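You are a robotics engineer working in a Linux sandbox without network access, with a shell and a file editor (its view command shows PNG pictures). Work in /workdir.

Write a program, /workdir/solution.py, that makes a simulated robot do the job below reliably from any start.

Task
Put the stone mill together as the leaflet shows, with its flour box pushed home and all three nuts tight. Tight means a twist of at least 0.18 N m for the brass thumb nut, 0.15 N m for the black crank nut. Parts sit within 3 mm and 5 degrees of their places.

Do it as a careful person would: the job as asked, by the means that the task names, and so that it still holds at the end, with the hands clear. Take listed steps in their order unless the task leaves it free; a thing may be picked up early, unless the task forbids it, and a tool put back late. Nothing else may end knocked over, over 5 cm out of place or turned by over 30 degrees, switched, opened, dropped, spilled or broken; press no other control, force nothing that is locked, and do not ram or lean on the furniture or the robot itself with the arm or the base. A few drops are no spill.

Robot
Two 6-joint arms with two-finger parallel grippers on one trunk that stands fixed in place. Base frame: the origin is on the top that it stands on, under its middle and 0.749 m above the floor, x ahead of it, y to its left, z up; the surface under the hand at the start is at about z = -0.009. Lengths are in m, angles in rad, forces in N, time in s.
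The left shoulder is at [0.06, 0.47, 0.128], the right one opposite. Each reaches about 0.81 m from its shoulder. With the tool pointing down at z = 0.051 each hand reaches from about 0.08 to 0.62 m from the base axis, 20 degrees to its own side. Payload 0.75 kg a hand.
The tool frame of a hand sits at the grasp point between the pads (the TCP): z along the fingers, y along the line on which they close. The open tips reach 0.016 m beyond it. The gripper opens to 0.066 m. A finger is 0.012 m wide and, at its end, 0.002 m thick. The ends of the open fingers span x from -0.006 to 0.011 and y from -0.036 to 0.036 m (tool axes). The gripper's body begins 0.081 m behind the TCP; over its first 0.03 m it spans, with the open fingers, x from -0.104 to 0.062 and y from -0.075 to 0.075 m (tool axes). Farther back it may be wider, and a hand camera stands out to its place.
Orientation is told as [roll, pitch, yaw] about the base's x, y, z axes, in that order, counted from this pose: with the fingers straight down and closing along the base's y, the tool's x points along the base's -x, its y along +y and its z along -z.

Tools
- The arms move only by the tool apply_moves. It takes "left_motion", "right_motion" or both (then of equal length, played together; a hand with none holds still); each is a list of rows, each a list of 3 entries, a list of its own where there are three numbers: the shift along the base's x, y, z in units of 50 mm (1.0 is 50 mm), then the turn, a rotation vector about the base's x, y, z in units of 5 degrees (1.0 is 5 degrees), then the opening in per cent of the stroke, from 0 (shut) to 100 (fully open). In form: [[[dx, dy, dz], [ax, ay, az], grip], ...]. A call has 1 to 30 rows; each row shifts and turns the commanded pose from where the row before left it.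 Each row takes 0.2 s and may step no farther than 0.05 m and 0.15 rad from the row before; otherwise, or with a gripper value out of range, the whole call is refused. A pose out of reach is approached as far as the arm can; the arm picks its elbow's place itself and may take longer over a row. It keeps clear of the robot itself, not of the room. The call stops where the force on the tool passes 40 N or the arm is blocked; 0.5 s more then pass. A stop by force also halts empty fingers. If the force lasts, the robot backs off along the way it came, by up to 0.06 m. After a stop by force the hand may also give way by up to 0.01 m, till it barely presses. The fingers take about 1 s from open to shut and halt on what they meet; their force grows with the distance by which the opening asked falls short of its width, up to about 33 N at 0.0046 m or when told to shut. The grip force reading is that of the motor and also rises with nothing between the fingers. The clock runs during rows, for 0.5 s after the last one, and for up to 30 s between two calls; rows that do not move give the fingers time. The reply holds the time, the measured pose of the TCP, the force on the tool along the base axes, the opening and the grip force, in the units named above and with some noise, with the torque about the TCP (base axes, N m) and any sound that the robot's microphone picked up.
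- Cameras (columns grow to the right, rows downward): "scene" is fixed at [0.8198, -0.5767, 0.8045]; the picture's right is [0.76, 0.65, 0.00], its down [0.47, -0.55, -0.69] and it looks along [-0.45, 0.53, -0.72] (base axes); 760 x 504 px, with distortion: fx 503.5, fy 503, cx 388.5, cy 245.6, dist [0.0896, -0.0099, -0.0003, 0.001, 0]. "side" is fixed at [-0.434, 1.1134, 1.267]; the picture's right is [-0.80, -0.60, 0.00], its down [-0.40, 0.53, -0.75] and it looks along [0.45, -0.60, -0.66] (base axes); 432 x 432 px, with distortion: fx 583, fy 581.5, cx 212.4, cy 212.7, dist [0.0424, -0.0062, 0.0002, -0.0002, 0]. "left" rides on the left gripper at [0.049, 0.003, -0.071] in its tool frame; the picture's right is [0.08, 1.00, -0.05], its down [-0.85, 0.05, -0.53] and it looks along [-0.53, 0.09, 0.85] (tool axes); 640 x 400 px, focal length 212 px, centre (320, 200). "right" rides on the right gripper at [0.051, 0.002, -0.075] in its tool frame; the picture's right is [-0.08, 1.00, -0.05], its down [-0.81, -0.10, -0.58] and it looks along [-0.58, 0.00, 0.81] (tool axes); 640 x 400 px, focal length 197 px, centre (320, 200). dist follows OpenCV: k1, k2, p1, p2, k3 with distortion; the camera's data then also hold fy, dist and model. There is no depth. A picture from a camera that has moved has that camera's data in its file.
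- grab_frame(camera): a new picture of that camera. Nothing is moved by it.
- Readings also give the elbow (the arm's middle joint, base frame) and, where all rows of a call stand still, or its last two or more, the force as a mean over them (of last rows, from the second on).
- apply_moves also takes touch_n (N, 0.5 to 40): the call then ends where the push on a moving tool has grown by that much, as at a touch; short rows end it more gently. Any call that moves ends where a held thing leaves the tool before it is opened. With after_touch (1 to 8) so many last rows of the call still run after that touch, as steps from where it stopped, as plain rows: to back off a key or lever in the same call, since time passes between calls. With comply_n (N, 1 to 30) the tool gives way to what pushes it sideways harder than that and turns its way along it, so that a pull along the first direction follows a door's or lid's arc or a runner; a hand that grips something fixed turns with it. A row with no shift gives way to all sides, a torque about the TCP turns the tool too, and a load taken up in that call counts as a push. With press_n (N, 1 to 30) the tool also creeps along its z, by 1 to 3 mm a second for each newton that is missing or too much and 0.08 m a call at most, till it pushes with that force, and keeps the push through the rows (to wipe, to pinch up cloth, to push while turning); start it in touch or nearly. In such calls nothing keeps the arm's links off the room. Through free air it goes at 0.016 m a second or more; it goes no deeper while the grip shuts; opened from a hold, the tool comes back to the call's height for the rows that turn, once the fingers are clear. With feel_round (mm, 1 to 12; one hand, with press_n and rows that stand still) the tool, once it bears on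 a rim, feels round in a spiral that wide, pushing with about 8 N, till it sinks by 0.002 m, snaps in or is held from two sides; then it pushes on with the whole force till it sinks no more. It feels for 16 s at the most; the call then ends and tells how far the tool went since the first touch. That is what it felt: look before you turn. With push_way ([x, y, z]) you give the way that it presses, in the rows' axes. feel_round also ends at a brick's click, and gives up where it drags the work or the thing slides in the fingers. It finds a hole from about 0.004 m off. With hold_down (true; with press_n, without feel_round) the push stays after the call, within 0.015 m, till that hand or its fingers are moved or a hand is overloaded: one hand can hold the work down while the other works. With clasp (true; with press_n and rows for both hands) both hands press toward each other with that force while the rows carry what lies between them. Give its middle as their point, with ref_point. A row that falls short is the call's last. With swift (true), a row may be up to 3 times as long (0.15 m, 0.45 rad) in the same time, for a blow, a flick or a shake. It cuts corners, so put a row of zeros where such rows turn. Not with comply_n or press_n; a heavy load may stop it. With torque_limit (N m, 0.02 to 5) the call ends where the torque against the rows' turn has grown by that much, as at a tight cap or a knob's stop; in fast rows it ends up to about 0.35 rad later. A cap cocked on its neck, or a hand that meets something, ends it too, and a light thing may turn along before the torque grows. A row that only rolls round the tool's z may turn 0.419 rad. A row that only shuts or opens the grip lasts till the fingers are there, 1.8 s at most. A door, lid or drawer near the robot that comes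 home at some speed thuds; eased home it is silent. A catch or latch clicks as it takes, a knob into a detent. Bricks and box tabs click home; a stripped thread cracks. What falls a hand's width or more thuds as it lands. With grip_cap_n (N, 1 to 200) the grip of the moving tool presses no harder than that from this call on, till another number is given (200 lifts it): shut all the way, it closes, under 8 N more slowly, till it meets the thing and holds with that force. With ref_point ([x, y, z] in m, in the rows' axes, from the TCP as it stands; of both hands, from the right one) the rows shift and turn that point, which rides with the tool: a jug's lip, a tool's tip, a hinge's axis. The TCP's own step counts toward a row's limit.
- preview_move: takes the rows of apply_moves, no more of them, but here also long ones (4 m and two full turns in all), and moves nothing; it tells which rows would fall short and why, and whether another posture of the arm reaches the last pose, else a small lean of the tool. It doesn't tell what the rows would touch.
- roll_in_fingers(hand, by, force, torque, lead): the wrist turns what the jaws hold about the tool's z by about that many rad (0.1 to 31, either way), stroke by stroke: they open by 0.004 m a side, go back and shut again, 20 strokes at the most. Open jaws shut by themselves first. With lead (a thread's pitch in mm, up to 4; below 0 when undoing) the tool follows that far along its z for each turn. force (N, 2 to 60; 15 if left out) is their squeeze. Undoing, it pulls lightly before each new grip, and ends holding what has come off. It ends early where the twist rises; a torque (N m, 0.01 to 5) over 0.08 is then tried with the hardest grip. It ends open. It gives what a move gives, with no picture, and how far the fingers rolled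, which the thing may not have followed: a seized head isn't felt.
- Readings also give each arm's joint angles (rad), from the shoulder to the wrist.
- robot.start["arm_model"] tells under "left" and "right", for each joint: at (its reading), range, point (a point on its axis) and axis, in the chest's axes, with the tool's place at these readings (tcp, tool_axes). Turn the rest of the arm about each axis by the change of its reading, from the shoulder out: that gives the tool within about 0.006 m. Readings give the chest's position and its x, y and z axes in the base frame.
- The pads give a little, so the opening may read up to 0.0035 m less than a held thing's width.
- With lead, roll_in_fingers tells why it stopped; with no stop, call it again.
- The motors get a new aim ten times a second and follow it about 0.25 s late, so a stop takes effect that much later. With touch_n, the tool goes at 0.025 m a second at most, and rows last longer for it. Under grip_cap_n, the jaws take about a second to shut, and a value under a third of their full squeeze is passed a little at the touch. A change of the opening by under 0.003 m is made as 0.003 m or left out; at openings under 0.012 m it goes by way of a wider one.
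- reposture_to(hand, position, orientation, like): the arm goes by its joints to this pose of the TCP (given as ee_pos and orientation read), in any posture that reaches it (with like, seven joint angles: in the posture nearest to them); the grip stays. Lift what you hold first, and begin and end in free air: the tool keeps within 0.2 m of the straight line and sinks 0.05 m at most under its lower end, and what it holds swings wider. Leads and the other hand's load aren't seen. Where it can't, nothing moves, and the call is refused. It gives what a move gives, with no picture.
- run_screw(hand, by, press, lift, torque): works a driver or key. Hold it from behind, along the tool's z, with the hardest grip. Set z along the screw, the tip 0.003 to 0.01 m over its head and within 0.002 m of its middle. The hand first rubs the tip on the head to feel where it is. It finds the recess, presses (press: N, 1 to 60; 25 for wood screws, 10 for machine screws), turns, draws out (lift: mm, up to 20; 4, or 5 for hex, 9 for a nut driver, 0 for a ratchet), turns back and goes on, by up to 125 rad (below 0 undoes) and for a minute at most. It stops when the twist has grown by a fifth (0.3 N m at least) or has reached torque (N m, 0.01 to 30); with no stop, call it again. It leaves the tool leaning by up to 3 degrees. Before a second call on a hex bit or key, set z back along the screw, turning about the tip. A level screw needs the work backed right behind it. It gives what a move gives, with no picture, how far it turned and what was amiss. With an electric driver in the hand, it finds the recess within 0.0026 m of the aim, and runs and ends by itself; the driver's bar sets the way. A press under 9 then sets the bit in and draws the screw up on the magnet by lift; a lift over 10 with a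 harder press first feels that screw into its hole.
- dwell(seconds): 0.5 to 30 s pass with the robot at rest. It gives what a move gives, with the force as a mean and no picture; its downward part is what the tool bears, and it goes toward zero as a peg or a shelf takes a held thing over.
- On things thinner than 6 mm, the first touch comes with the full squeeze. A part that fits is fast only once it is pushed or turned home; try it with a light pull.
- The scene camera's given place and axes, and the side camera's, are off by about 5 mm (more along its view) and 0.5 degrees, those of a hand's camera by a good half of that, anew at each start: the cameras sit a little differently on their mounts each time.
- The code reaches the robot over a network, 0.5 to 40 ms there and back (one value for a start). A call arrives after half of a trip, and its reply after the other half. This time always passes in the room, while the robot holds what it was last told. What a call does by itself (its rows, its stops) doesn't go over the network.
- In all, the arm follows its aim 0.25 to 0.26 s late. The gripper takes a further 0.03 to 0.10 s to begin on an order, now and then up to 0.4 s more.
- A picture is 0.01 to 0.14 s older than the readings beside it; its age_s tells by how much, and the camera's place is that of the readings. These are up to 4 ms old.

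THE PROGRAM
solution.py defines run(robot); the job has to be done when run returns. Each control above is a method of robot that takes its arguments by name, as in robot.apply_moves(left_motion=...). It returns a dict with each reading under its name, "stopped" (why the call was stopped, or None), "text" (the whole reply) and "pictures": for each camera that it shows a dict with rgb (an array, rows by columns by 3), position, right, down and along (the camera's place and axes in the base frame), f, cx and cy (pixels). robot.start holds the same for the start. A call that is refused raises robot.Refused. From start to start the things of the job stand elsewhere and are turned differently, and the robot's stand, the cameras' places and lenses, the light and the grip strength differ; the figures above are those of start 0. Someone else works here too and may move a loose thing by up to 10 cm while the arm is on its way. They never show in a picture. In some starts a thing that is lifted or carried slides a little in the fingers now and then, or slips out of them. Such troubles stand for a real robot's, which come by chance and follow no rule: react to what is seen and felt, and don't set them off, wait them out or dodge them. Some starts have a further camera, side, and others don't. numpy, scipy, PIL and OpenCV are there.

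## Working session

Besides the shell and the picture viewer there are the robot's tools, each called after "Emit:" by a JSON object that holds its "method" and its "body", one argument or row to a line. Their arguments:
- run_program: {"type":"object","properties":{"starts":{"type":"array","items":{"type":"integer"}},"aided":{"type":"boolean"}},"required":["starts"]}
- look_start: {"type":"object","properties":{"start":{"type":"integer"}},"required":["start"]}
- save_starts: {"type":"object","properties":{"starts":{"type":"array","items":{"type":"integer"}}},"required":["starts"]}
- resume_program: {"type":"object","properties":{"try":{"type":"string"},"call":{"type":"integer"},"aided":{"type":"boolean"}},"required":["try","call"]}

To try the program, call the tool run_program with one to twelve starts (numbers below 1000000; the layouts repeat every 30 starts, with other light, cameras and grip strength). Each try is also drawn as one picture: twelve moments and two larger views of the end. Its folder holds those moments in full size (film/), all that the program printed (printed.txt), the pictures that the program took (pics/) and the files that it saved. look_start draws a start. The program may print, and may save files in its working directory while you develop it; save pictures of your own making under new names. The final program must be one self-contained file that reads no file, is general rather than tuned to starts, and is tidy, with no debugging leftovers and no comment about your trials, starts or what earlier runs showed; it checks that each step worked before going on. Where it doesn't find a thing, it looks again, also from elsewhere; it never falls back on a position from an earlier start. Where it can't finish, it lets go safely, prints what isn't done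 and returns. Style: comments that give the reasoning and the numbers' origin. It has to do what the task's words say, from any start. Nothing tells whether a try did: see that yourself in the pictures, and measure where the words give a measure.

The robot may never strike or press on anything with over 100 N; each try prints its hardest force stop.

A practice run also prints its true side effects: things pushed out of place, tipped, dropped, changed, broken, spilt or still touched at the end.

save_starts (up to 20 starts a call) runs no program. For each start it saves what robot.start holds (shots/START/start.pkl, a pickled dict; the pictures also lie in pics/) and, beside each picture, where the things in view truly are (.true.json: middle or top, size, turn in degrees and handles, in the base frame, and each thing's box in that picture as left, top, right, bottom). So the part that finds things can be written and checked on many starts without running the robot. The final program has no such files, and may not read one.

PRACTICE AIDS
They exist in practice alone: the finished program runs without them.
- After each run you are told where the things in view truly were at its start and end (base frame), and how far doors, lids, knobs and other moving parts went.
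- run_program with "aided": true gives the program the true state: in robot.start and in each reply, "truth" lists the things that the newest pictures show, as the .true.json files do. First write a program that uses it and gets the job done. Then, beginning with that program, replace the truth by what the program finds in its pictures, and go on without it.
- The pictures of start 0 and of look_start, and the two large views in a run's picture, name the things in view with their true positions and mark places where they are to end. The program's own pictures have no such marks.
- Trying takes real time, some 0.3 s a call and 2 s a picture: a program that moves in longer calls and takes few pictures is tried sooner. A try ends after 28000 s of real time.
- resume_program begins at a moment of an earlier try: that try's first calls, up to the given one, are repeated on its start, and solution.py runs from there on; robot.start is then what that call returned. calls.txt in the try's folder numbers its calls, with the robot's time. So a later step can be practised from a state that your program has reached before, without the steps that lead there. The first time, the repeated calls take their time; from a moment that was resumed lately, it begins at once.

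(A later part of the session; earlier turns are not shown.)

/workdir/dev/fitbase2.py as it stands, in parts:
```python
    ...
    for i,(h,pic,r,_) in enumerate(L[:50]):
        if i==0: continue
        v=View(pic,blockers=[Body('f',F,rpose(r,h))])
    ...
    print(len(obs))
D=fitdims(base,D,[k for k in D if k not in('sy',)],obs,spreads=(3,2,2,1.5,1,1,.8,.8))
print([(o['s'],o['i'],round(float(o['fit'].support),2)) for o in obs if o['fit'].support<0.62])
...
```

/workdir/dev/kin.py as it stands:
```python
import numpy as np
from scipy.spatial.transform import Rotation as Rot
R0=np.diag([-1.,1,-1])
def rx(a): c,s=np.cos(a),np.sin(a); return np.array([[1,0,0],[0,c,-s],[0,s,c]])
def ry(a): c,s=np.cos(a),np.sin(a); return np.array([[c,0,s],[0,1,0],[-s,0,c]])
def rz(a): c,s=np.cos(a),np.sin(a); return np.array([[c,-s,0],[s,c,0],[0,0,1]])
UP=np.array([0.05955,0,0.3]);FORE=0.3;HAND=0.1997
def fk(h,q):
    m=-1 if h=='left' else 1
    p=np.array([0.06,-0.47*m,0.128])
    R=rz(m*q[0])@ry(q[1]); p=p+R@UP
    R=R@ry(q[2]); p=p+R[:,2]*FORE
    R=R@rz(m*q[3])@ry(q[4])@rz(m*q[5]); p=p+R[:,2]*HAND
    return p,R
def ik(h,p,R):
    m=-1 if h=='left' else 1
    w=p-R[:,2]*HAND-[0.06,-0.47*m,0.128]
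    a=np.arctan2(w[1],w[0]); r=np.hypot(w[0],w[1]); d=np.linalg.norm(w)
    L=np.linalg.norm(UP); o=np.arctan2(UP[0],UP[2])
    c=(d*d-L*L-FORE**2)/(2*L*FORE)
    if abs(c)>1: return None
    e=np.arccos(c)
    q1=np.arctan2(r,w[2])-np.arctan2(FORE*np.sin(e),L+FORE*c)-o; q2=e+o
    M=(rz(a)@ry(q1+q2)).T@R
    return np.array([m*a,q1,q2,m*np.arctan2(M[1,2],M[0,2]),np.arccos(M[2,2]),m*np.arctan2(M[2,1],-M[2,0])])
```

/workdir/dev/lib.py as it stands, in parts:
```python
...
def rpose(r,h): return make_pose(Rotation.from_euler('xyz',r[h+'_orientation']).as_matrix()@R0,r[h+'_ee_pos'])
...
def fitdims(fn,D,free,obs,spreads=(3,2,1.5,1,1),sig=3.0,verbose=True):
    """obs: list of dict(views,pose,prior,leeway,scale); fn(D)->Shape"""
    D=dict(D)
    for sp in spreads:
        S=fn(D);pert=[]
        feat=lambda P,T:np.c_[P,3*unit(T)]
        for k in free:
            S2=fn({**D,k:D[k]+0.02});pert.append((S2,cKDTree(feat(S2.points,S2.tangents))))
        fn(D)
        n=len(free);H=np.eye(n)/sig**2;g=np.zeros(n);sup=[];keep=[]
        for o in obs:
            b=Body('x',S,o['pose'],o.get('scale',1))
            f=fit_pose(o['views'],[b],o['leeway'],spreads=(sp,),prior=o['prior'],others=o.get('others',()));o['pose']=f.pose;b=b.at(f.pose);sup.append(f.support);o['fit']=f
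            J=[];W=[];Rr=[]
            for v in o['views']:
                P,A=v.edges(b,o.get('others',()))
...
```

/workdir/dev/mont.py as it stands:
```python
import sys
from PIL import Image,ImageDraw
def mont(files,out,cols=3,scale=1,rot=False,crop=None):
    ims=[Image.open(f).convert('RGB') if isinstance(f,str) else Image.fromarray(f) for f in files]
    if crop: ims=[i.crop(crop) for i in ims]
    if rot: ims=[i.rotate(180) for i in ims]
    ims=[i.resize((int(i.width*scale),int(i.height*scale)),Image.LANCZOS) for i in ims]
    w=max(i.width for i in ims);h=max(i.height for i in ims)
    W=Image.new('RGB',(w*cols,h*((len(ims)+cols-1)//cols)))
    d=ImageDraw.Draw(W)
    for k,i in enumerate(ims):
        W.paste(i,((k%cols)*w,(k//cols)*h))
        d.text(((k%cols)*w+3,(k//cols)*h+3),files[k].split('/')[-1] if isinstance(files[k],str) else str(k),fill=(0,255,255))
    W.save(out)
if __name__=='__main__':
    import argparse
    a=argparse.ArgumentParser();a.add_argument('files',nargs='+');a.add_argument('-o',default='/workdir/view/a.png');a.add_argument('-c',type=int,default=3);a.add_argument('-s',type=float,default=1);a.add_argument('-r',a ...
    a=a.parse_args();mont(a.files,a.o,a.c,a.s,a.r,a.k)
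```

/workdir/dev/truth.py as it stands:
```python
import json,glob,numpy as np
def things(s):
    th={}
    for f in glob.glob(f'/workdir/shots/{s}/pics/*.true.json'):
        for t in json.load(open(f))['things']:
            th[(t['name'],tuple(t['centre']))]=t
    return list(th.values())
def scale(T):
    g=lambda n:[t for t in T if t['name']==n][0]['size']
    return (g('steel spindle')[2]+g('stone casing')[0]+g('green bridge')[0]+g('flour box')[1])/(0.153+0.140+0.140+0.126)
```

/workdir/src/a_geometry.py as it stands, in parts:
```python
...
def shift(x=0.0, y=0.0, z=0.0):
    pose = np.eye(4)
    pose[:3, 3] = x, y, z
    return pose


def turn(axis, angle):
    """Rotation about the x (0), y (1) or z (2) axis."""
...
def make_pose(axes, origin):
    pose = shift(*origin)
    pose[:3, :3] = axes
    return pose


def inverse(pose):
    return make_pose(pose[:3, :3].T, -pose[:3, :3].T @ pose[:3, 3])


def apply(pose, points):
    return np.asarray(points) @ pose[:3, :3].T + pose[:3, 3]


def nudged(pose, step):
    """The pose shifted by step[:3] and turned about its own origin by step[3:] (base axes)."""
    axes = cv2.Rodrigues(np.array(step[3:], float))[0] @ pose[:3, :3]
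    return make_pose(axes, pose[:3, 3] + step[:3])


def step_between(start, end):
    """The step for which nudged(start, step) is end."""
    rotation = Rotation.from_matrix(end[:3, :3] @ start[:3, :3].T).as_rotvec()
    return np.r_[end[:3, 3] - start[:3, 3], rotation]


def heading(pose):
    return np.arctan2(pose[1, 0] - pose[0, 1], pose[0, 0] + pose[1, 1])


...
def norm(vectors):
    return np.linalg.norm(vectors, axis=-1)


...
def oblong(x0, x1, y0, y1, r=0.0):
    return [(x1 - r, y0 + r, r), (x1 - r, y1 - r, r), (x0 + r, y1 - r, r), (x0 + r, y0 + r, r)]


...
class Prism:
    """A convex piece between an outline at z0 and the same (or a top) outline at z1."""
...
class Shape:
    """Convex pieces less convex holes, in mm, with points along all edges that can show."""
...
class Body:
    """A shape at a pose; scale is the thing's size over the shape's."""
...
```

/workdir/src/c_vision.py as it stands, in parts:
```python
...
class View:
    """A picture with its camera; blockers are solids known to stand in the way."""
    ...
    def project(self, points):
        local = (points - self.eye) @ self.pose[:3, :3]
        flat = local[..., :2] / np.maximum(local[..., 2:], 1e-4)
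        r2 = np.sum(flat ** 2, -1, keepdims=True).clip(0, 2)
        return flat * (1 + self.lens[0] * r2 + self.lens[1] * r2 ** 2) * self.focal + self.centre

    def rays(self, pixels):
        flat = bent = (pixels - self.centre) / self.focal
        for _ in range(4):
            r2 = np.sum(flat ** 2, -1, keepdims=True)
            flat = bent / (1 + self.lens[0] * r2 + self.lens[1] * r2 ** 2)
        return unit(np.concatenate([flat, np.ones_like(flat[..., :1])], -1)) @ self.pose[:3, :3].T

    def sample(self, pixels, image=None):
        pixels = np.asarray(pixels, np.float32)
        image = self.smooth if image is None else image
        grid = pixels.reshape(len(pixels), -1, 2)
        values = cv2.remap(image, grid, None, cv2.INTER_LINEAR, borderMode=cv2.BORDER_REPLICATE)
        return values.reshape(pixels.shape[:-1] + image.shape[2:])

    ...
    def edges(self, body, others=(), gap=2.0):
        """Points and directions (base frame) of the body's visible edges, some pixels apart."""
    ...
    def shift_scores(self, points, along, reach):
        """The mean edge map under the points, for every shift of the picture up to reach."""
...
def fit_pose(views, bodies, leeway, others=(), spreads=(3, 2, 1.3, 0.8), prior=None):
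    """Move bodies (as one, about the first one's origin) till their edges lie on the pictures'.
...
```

View /workdir/view/a.png

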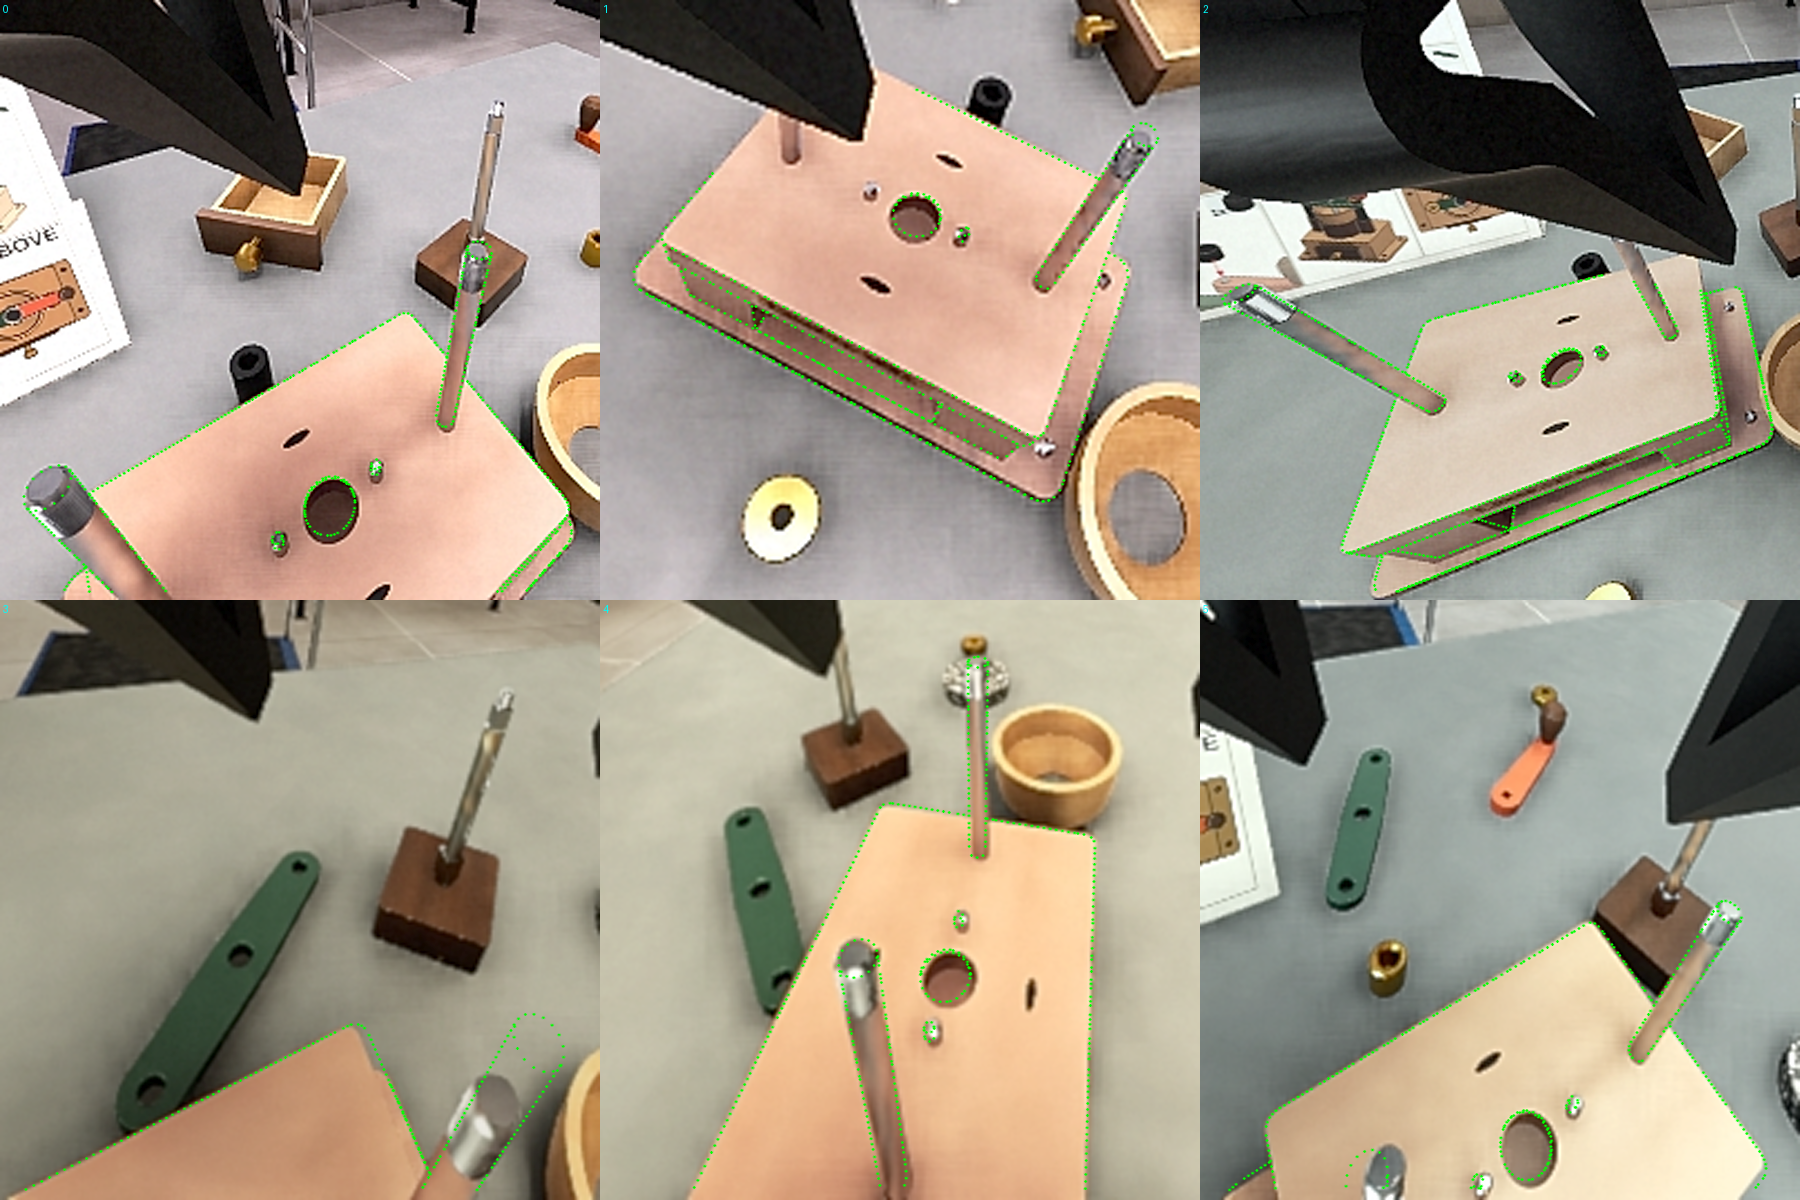

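```bash
cd /workdir; sed -i "s/^D.update(sh=172.*/D.update(sh=169.5,H=66,px=57.4,py=98.8,ty=75.3,tx=53.75,wx=51,wy=73,wb=51,tt=15,hr=10,hd=9,oy=41,pr=9,dr=2,dh=6)/; s/if k not in('sy',)/if k not in('sy','pt','hd')/; s/if i==0: continue/if i==0 or (i<22 and s): continue/" dev/fitbase2.py; python3 dev/fitbase2.py | tail -3
cat >> dev/lib.py <<'E'
def tips0(w=66):
    P=[]
    for s in(-1,1):
        yy=lambda a,b:sorted((s*a,s*b))
        P.append(Prism(oblong(-19.9,17.75,*yy(w/2+4.74,w/2+24.4)),-35,16,top=oblong(-2.23,7.61,*yy(w/2,w/2+1.53))))
    S=Shape(P,[],0.5);k=S.points[:,2]>-20
    for a in('points','tangents','face_a','face_b','crease'):setattr(S,a,getattr(S,a)[k])
    S.crease[:]=False
    return S
def mount0(pic,r,h):
    v=View(pic);v.pose=inverse(rpose(r,h))@v.pose
    b=Body('f',tips0(r[h+'_grip_width']*1000),np.eye(4));P,A=v.edges(b);Sx=v.shift_scores(P,A,25);j,i=np.unravel_index(cv2.blur(Sx,(5,5)).argmax(),Sx.shape)
    c=np.array([0,0,0.005]);a2=v.rays(v.project(c)+[i-25,j-25]);t=v.eye+a2*norm(c-v.eye)-c
    f=fit_pose([v],[b.at(shift(*t))],[.003]*3+[.005]*3,spreads=(8,6,4,3,2,1),prior=np.eye(4))
    return inverse(f.pose)@v.pose,v.pose,f.support
E
cat > dev/errmodel.py <<'E'
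from lib import *
import kin
D,obs=pickle.load(open('dev/obs6.pkl','rb'))
FK=lambda h,q:make_pose(kin.fk(h,q)[1],kin.fk(h,q)[0])
for s in(0,4,7):
    L=pickle.load(open(f'runs/006_start{s}/log.pkl','rb'))
    mt={h:mount0(L[i][1],L[i][2],h) for h,i in(('left',25),('right',40))}
    O=[o for o in obs if o['s']==s and o['i']>=22 and o['sup']>0.6]
    for o in obs:
        T=rpose(o['r'],o['h']);o['q']=kin.ik(o['h'],T[:3,3],T[:3,:3]);o['rel']=inverse(o['cam'])@o['pose']
    def pred(x,o):
        k=0 if o['h']=='left' else 1;y=x[5+k*14:5+(k+1)*14];q=o['q']
        T=FK(o['h'],q+y[:6]+[0,y[12]*(np.sin(q[1]+.2)*.6+np.sin(q[1]+q[2])*.4),0,0,0,0]);C=T@nudged(mt[o['h']][0],y[6:12])
        M=shift(*x[:3])@turn(2,x[3]);rel=inverse(C)@M;rel[:3,3]/=x[4]
        return o['cam']@rel,T
    def res(x):
        R=[]
        for o in O:
            e=step_between(pred(x,o)[0],o['pose']);R.append(np.linalg.cholesky(np.linalg.inv(np.linalg.inv(o['info'])+np.diag([.0003]*3+[.002]*3)**2)).T@e)
        for k in(0,1): R.append(x[5+k*14:5+(k+1)*14]/([.05]*6+[.003]*3+[.01]*3+[.02,.02]))
        return np.concatenate(R)
    x=np.r_[O[0]['mill'][:3,3],heading(O[0]['mill']),1,np.zeros(28)]
    x=least_squares(res,x,loss='soft_l1',x_scale=.01).x
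    print('start',s,x[:5]*1000)
    for k,h in enumerate(mt):
        print(h,'dq',x[5+k*14:11+k*14]*1000,'mount',x[11+k*14:18+k*14]*1000,'finger',step_between(mt[h][1],mt[h][0])*1000)
        E=np.array([step_between(pred(x,o)[0]@shift(0,0,.1),o['pose']@shift(0,0,.1)) for o in O if o['h']==h])*1000
        print('   rms',np.sqrt((E**2).mean(0)),'med',np.median(abs(E),0))
        E=np.array([step_between(rpose(o['r'],h),pred(x,o)[1]) for o in O if o['h']==h])*1000;print('   tcp err',E.mean(0),E.std(0))
    if s==0:
        for o in [o for o in obs if o['s']==0][:35]:print(o['i'],step_between(pred(x,o)[0]@shift(0,0,.1),o['pose']@shift(0,0,.1))*1000,o['q'])
E
python3 dev/errmodel.py
```

```text
support 0.713 0.565
tx=53.65(0.04), ty=75.38(0.05), tr=4.40(0.15), H=65.49(0.13), tt=15.51(0.13), px=56.88(0.06), py=98.91(0.09), pr=8.22(0.19), sr=3.86(0.01), sh=167.90(0.24), hr=10.44(0.04), dy=20.23(0.06), dr=1.77(0.05), dh=5.00(0.19), oy=41.05(0.12), wx=51.36(0.07), wy=73.13(0.08), wb=51.83(0.16)
[(4, 22, 0.57), (4, 29, 0.58), (4, 30, 0.6), (4, 31, 0.62), (4, 33, 0.57), (7, 30, 0.57)]
start 0 [ 374.86   63.73  -10.55   40.14 1005.22]
left dq [ -0.68   3.33   1.54  20.63 -28.04 -16.94] mount [ 1.52  1.84  0.51  4.92 -0.87 -0.17  2.73] finger [ 0.91  0.13  1.32 -1.11  2.29 -4.39]
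   rms [0.53 0.42 1.06 4.14 7.1  3.56] med [0.36 0.27 0.47 1.9  5.22 1.39]
   tcp err [  0.99  -6.63  -1.15 -28.79  -1.7  -13.92] [1.16 0.44 1.17 2.32 5.79 5.18]
right dq [-17.46   0.7  -12.33  34.19  18.04 -40.36] mount [ 1.19 -2.05  1.27 -9.31 -6.53 -0.24  5.77] finger [-0.36  2.32 -2.   -0.84 -2.64  2.63]
   rms [0.81 0.45 1.32 5.01 6.1  3.33] med [0.29 0.36 0.99 2.83 5.92 2.27]
   tcp err [ 0.99 -1.81  0.89 -0.2  26.81 23.92] [0.52 0.63 1.14 7.9  6.11 4.21]
1 [ 0.4   0.59 -0.73  0.37 -7.73 -3.07] [ 0.98  0.27  1.24 -0.12  1.22  0.34]
2 [ 0.42  0.73 -0.98  0.98 -7.26 -3.16] [ 0.99  0.28  1.23 -0.12  1.23  0.35]
3 [ 0.31  0.57 -0.37  3.21 -7.8   0.52] [ 1.    0.29  1.22 -0.12  1.24  0.36]
4 [ 0.4   0.75 -0.53  3.72 -5.85  0.52] [ 1.    0.3   1.21 -0.11  1.25  0.36]
5 [ 0.22  0.31 -0.66  2.97 -5.48  2.15] [ 1.01  0.3   1.21 -0.1   1.25  0.37]
6 [ 0.18  0.68 -1.18 -1.15 -5.17 -2.  ] [ 1.01  0.3   1.21 -0.1   1.24  0.37]
7 [ 0.26  0.6  -0.75  1.56 -7.23 -0.28] [ 1.    0.3   1.21 -0.11  1.24  0.36]
8 [ 0.8   0.76 -1.02 -0.04 -7.4   0.09] [ 0.99  0.3   1.22 -0.12  1.23  0.35]
9 [ 0.65  0.81 -0.57  3.58 -7.81  0.85] [ 0.98  0.3   1.22 -0.12  1.23  0.34]
10 [ 0.16  0.82 -0.11  6.62 -7.9   1.07] [ 0.97  0.31  1.23 -0.13  1.22  0.33]
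11 [ 0.49  0.42 -0.66  2.38 -8.01 -1.74] [ 0.97  0.29  1.24 -0.14  1.2   0.32]
12 [ 0.52  0.68 -0.58  1.97 -9.04 -2.09] [ 0.96  0.28  1.25 -0.15  1.2   0.31]
13 [ 0.15  1.15  0.68  9.59 -7.57  1.66] [ 0.95  0.28  1.25 -0.16  1.2   0.3 ]
14 [ 0.49  0.73  0.11  5.19 -9.69 -0.15] [ 0.95  0.28  1.25 -0.15  1.19  0.31]
15 [ 0.16  0.72 -0.01  6.67 -7.71  0.47] [ 0.96  0.28  1.25 -0.15  1.2   0.32]
16 [ 0.17  0.76 -0.14  5.54 -6.55  0.75] [ 0.97  0.28  1.23 -0.14  1.22  0.33]
17 [ 0.6   0.4  -0.97 -0.24 -9.52 -1.86] [ 0.98  0.28  1.23 -0.12  1.22  0.34]
18 [ 0.8   0.48 -0.86  0.16 -8.49 -1.52] [ 0.99  0.28  1.23 -0.12  1.22  0.34]
19 [ 0.47  0.87 -0.55  3.71 -6.94  1.38] [ 0.99  0.29  1.22 -0.11  1.23  0.35]
20 [ 0.44  0.51 -0.94  0.47 -6.69 -0.65] [ 1.    0.3   1.21 -0.11  1.24  0.36]
21 [ 0.54  0.51 -0.74  2.29 -7.13  1.87] [ 1.01  0.31  1.2  -0.1   1.25  0.37]
22 [ -0.83   0.77   1.29  -5.14 -11.68   1.94] [ 0.61 -0.25  1.87  0.25  1.2  -0.64]
23 [-0.28  0.45 -0.43  1.8  -4.92  1.06] [ 1.09  0.36  0.99 -0.11  1.54  1.46]
24 [ -0.04   0.34   0.03  -2.02 -10.75  -2.47] [ 0.99  0.48  0.73 -0.01  1.87  0.85]
25 [-0.86 -0.36 -0.47 -0.44 -4.27 -1.84] [ 0.89 -0.22  1.73  0.22  1.26 -0.16]
26 [ 0.81 -0.18  0.93  1.48  0.6  -0.49] [ 0.79  0.32  1.14  0.17  1.71 -1.27]
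27 [-0.27  0.42  0.38 -1.31 -6.52  8.3 ] [ 0.81 -0.08  1.64  0.04  1.38 -1.23]
28 [ -0.84  -0.19   0.74   2.   -11.96   1.01] [0.8  0.23 1.18 0.03 1.84 1.25]
29 [ 0.37 -0.17 -1.57  6.71  5.36 -1.16] [ 1.07  0.13  1.43  0.13  1.5  -0.61]
30 [ 0.34 -0.72 -0.25  4.78 -3.26 -1.4 ] [ 0.77  0.13  1.41  0.25  1.72 -1.45]
31 [ 0.02  0.74  2.89 -9.87 -8.32  8.75] [ 0.52 -0.05  1.6   0.31  1.52 -1.5 ]
32 [-0.12  0.1  -0.96  0.37  3.39  0.69] [1.13 0.27 1.11 0.02 1.69 0.32]
33 [-0.61 -0.05 -0.46  5.58  0.19  0.95] [ 0.96 -0.29  1.87  0.01  1.23 -0.59]
34 [-0.36 -0.1   0.15 -0.93 -8.89  3.07] [ 0.84 -0.16  1.74  0.11  1.18 -0.76]
35 [-0.5   0.03  0.16 -0.47 -5.09 -1.39] [ 0.83  0.2   1.25  0.14  1.5  -0.07]
start 4 [ 334.46  116.69    1.56   33.64 1004.9 ]
left dq [-20.68  -1.77  -5.65  84.   -35.2   60.58] mount [ 2.02  1.27 -2.2   2.39 -6.82 -2.23  9.88] finger [ 1.81  0.46  0.08  2.28 -1.62 -6.37]
   rms [0.65 0.61 1.08 6.35 6.92 3.59] med [0.36 0.33 0.72 2.94 5.57 1.76]
   tcp err [  0.35 -11.23   3.45 -80.57  51.22  75.21] [ 1.83  0.72  2.75  8.27 12.64 10.95]
right dq [-19.7   -1.03  -0.94  41.62 -12.91 -12.93] mount [ 0.36 -2.02 -2.15 -7.    0.26  0.45  7.45] finger [ 0.45 -1.28 -1.44 -0.35  0.59  1.59]
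   rms [0.52 0.79 0.65 3.53 5.65 3.18] med [0.34 0.31 0.66 2.41 1.88 1.2 ]
   tcp err [ 2.54  1.96 -1.29 25.1  28.9  -2.04] [0.95 0.43 1.47 5.5  5.37 5.84]
start 7 [ 334.35   28.21   -9.32   75.53 1007.55]
left dq [-34.21   4.86  -4.96  43.33  48.61  -3.19] mount [ 0.49  3.93 -1.22 14.44  0.75 -1.12  1.89] finger [-0.47 -0.2   1.08  3.35  0.46 -4.98]
   rms [ 0.95  0.59  1.45  7.51 11.06  4.57] med [0.63 0.29 1.19 4.56 5.6  3.56]
   tcp err [-0.44  8.77 -1.14  8.81 62.54 21.08] [ 2.1   1.77  1.59 11.82  1.6   4.74]
right dq [ 31.53   5.65  -8.1  -34.18 -36.   -31.55] mount [ 1.52 -1.1   0.69 -5.5  -2.47 -0.46  9.49] finger [-2.06  1.09 -1.   -2.11  0.97  4.73]
   rms [0.46 0.39 0.67 2.33 4.55 1.85] med [0.27 0.24 0.31 1.79 2.47 1.51]
   tcp err [ -3.5   12.59  -0.52   7.4  -50.4   61.08] [1.98 0.68 1.66 5.6  4.86 5.33]
```

```bash
cd /workdir; cat > dev/grip.py <<'E'
from lib import *
import kin
FK=lambda h,q:make_pose(kin.fk(h,q)[1],kin.fk(h,q)[0])
cal={0:{'left':[-0.68,3.33,1.54,20.63,-28.04,-16.94],'right':[-17.46,0.7+3,-12.33,34.19,18.04,-40.36]},7:{'left':[-34.21,4.86,-4.96,43.33,48.61,-3.19],'right':[31.53,5.65+4,-8.1,-34.18,-36.,-31.55]}}
ims=[]
s=7
L=pickle.load(open(f'runs/006_start{s}/log.pkl','rb'))
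mt=mount0(L[40][1],L[40][2],'right')[0]
for i,plane in((-8,0),(-4,0),(-6,1),(-2,1)):
    h,pic,r,_=L[i]
    T={a:FK(a,kin.ik(a,rpose(r,a)[:3,3],rpose(r,a)[:3,:3])+np.array(cal[s][a])/1000) for a in cal[s]}
    v=View(pic,T['right']@mt)
    a,z=np.meshgrid(np.arange(-130,131,1/3.5),np.arange(-240,31,1/3.5))
    P=np.zeros(a.shape+(3,));P[...,plane]=a;P[...,2]=z
    im=(255*(v.sample(v.project(apply(T['left'],P*MM)),v.rgb)/255)**.5).astype(np.uint8)
    print(apply(inverse(T['left']),v.eye)*1000,r['left_grip_width'])
    for k in range(-120,121,20):cv2.line(im,(int((k+130)*3.5),0),(int((k+130)*3.5),999),(0,200,0),1);cv2.putText(im,str(k),(int((k+130)*3.5)+2,12),0,.45,(255,255,0))
    for k in range(-220,21,20):cv2.line(im,(0,int((k+240)*3.5)),(999,int((k+240)*3.5)),(0,200,0),1);cv2.putText(im,str(k),(2,int((k+240)*3.5)-2),0,.45,(255,255,0))
    ims.append(im)
mont(ims,'view/a.png',2,0.85)
E
python3 dev/grip.py
```

```text
[  14.88 -273.05  -54.28] 0.066
[-19.76 267.85 -71.61] 0.066
[-269.58  -17.65  -61.29] 0.066
[-265.74  -19.04  -78.18] 0.0
```

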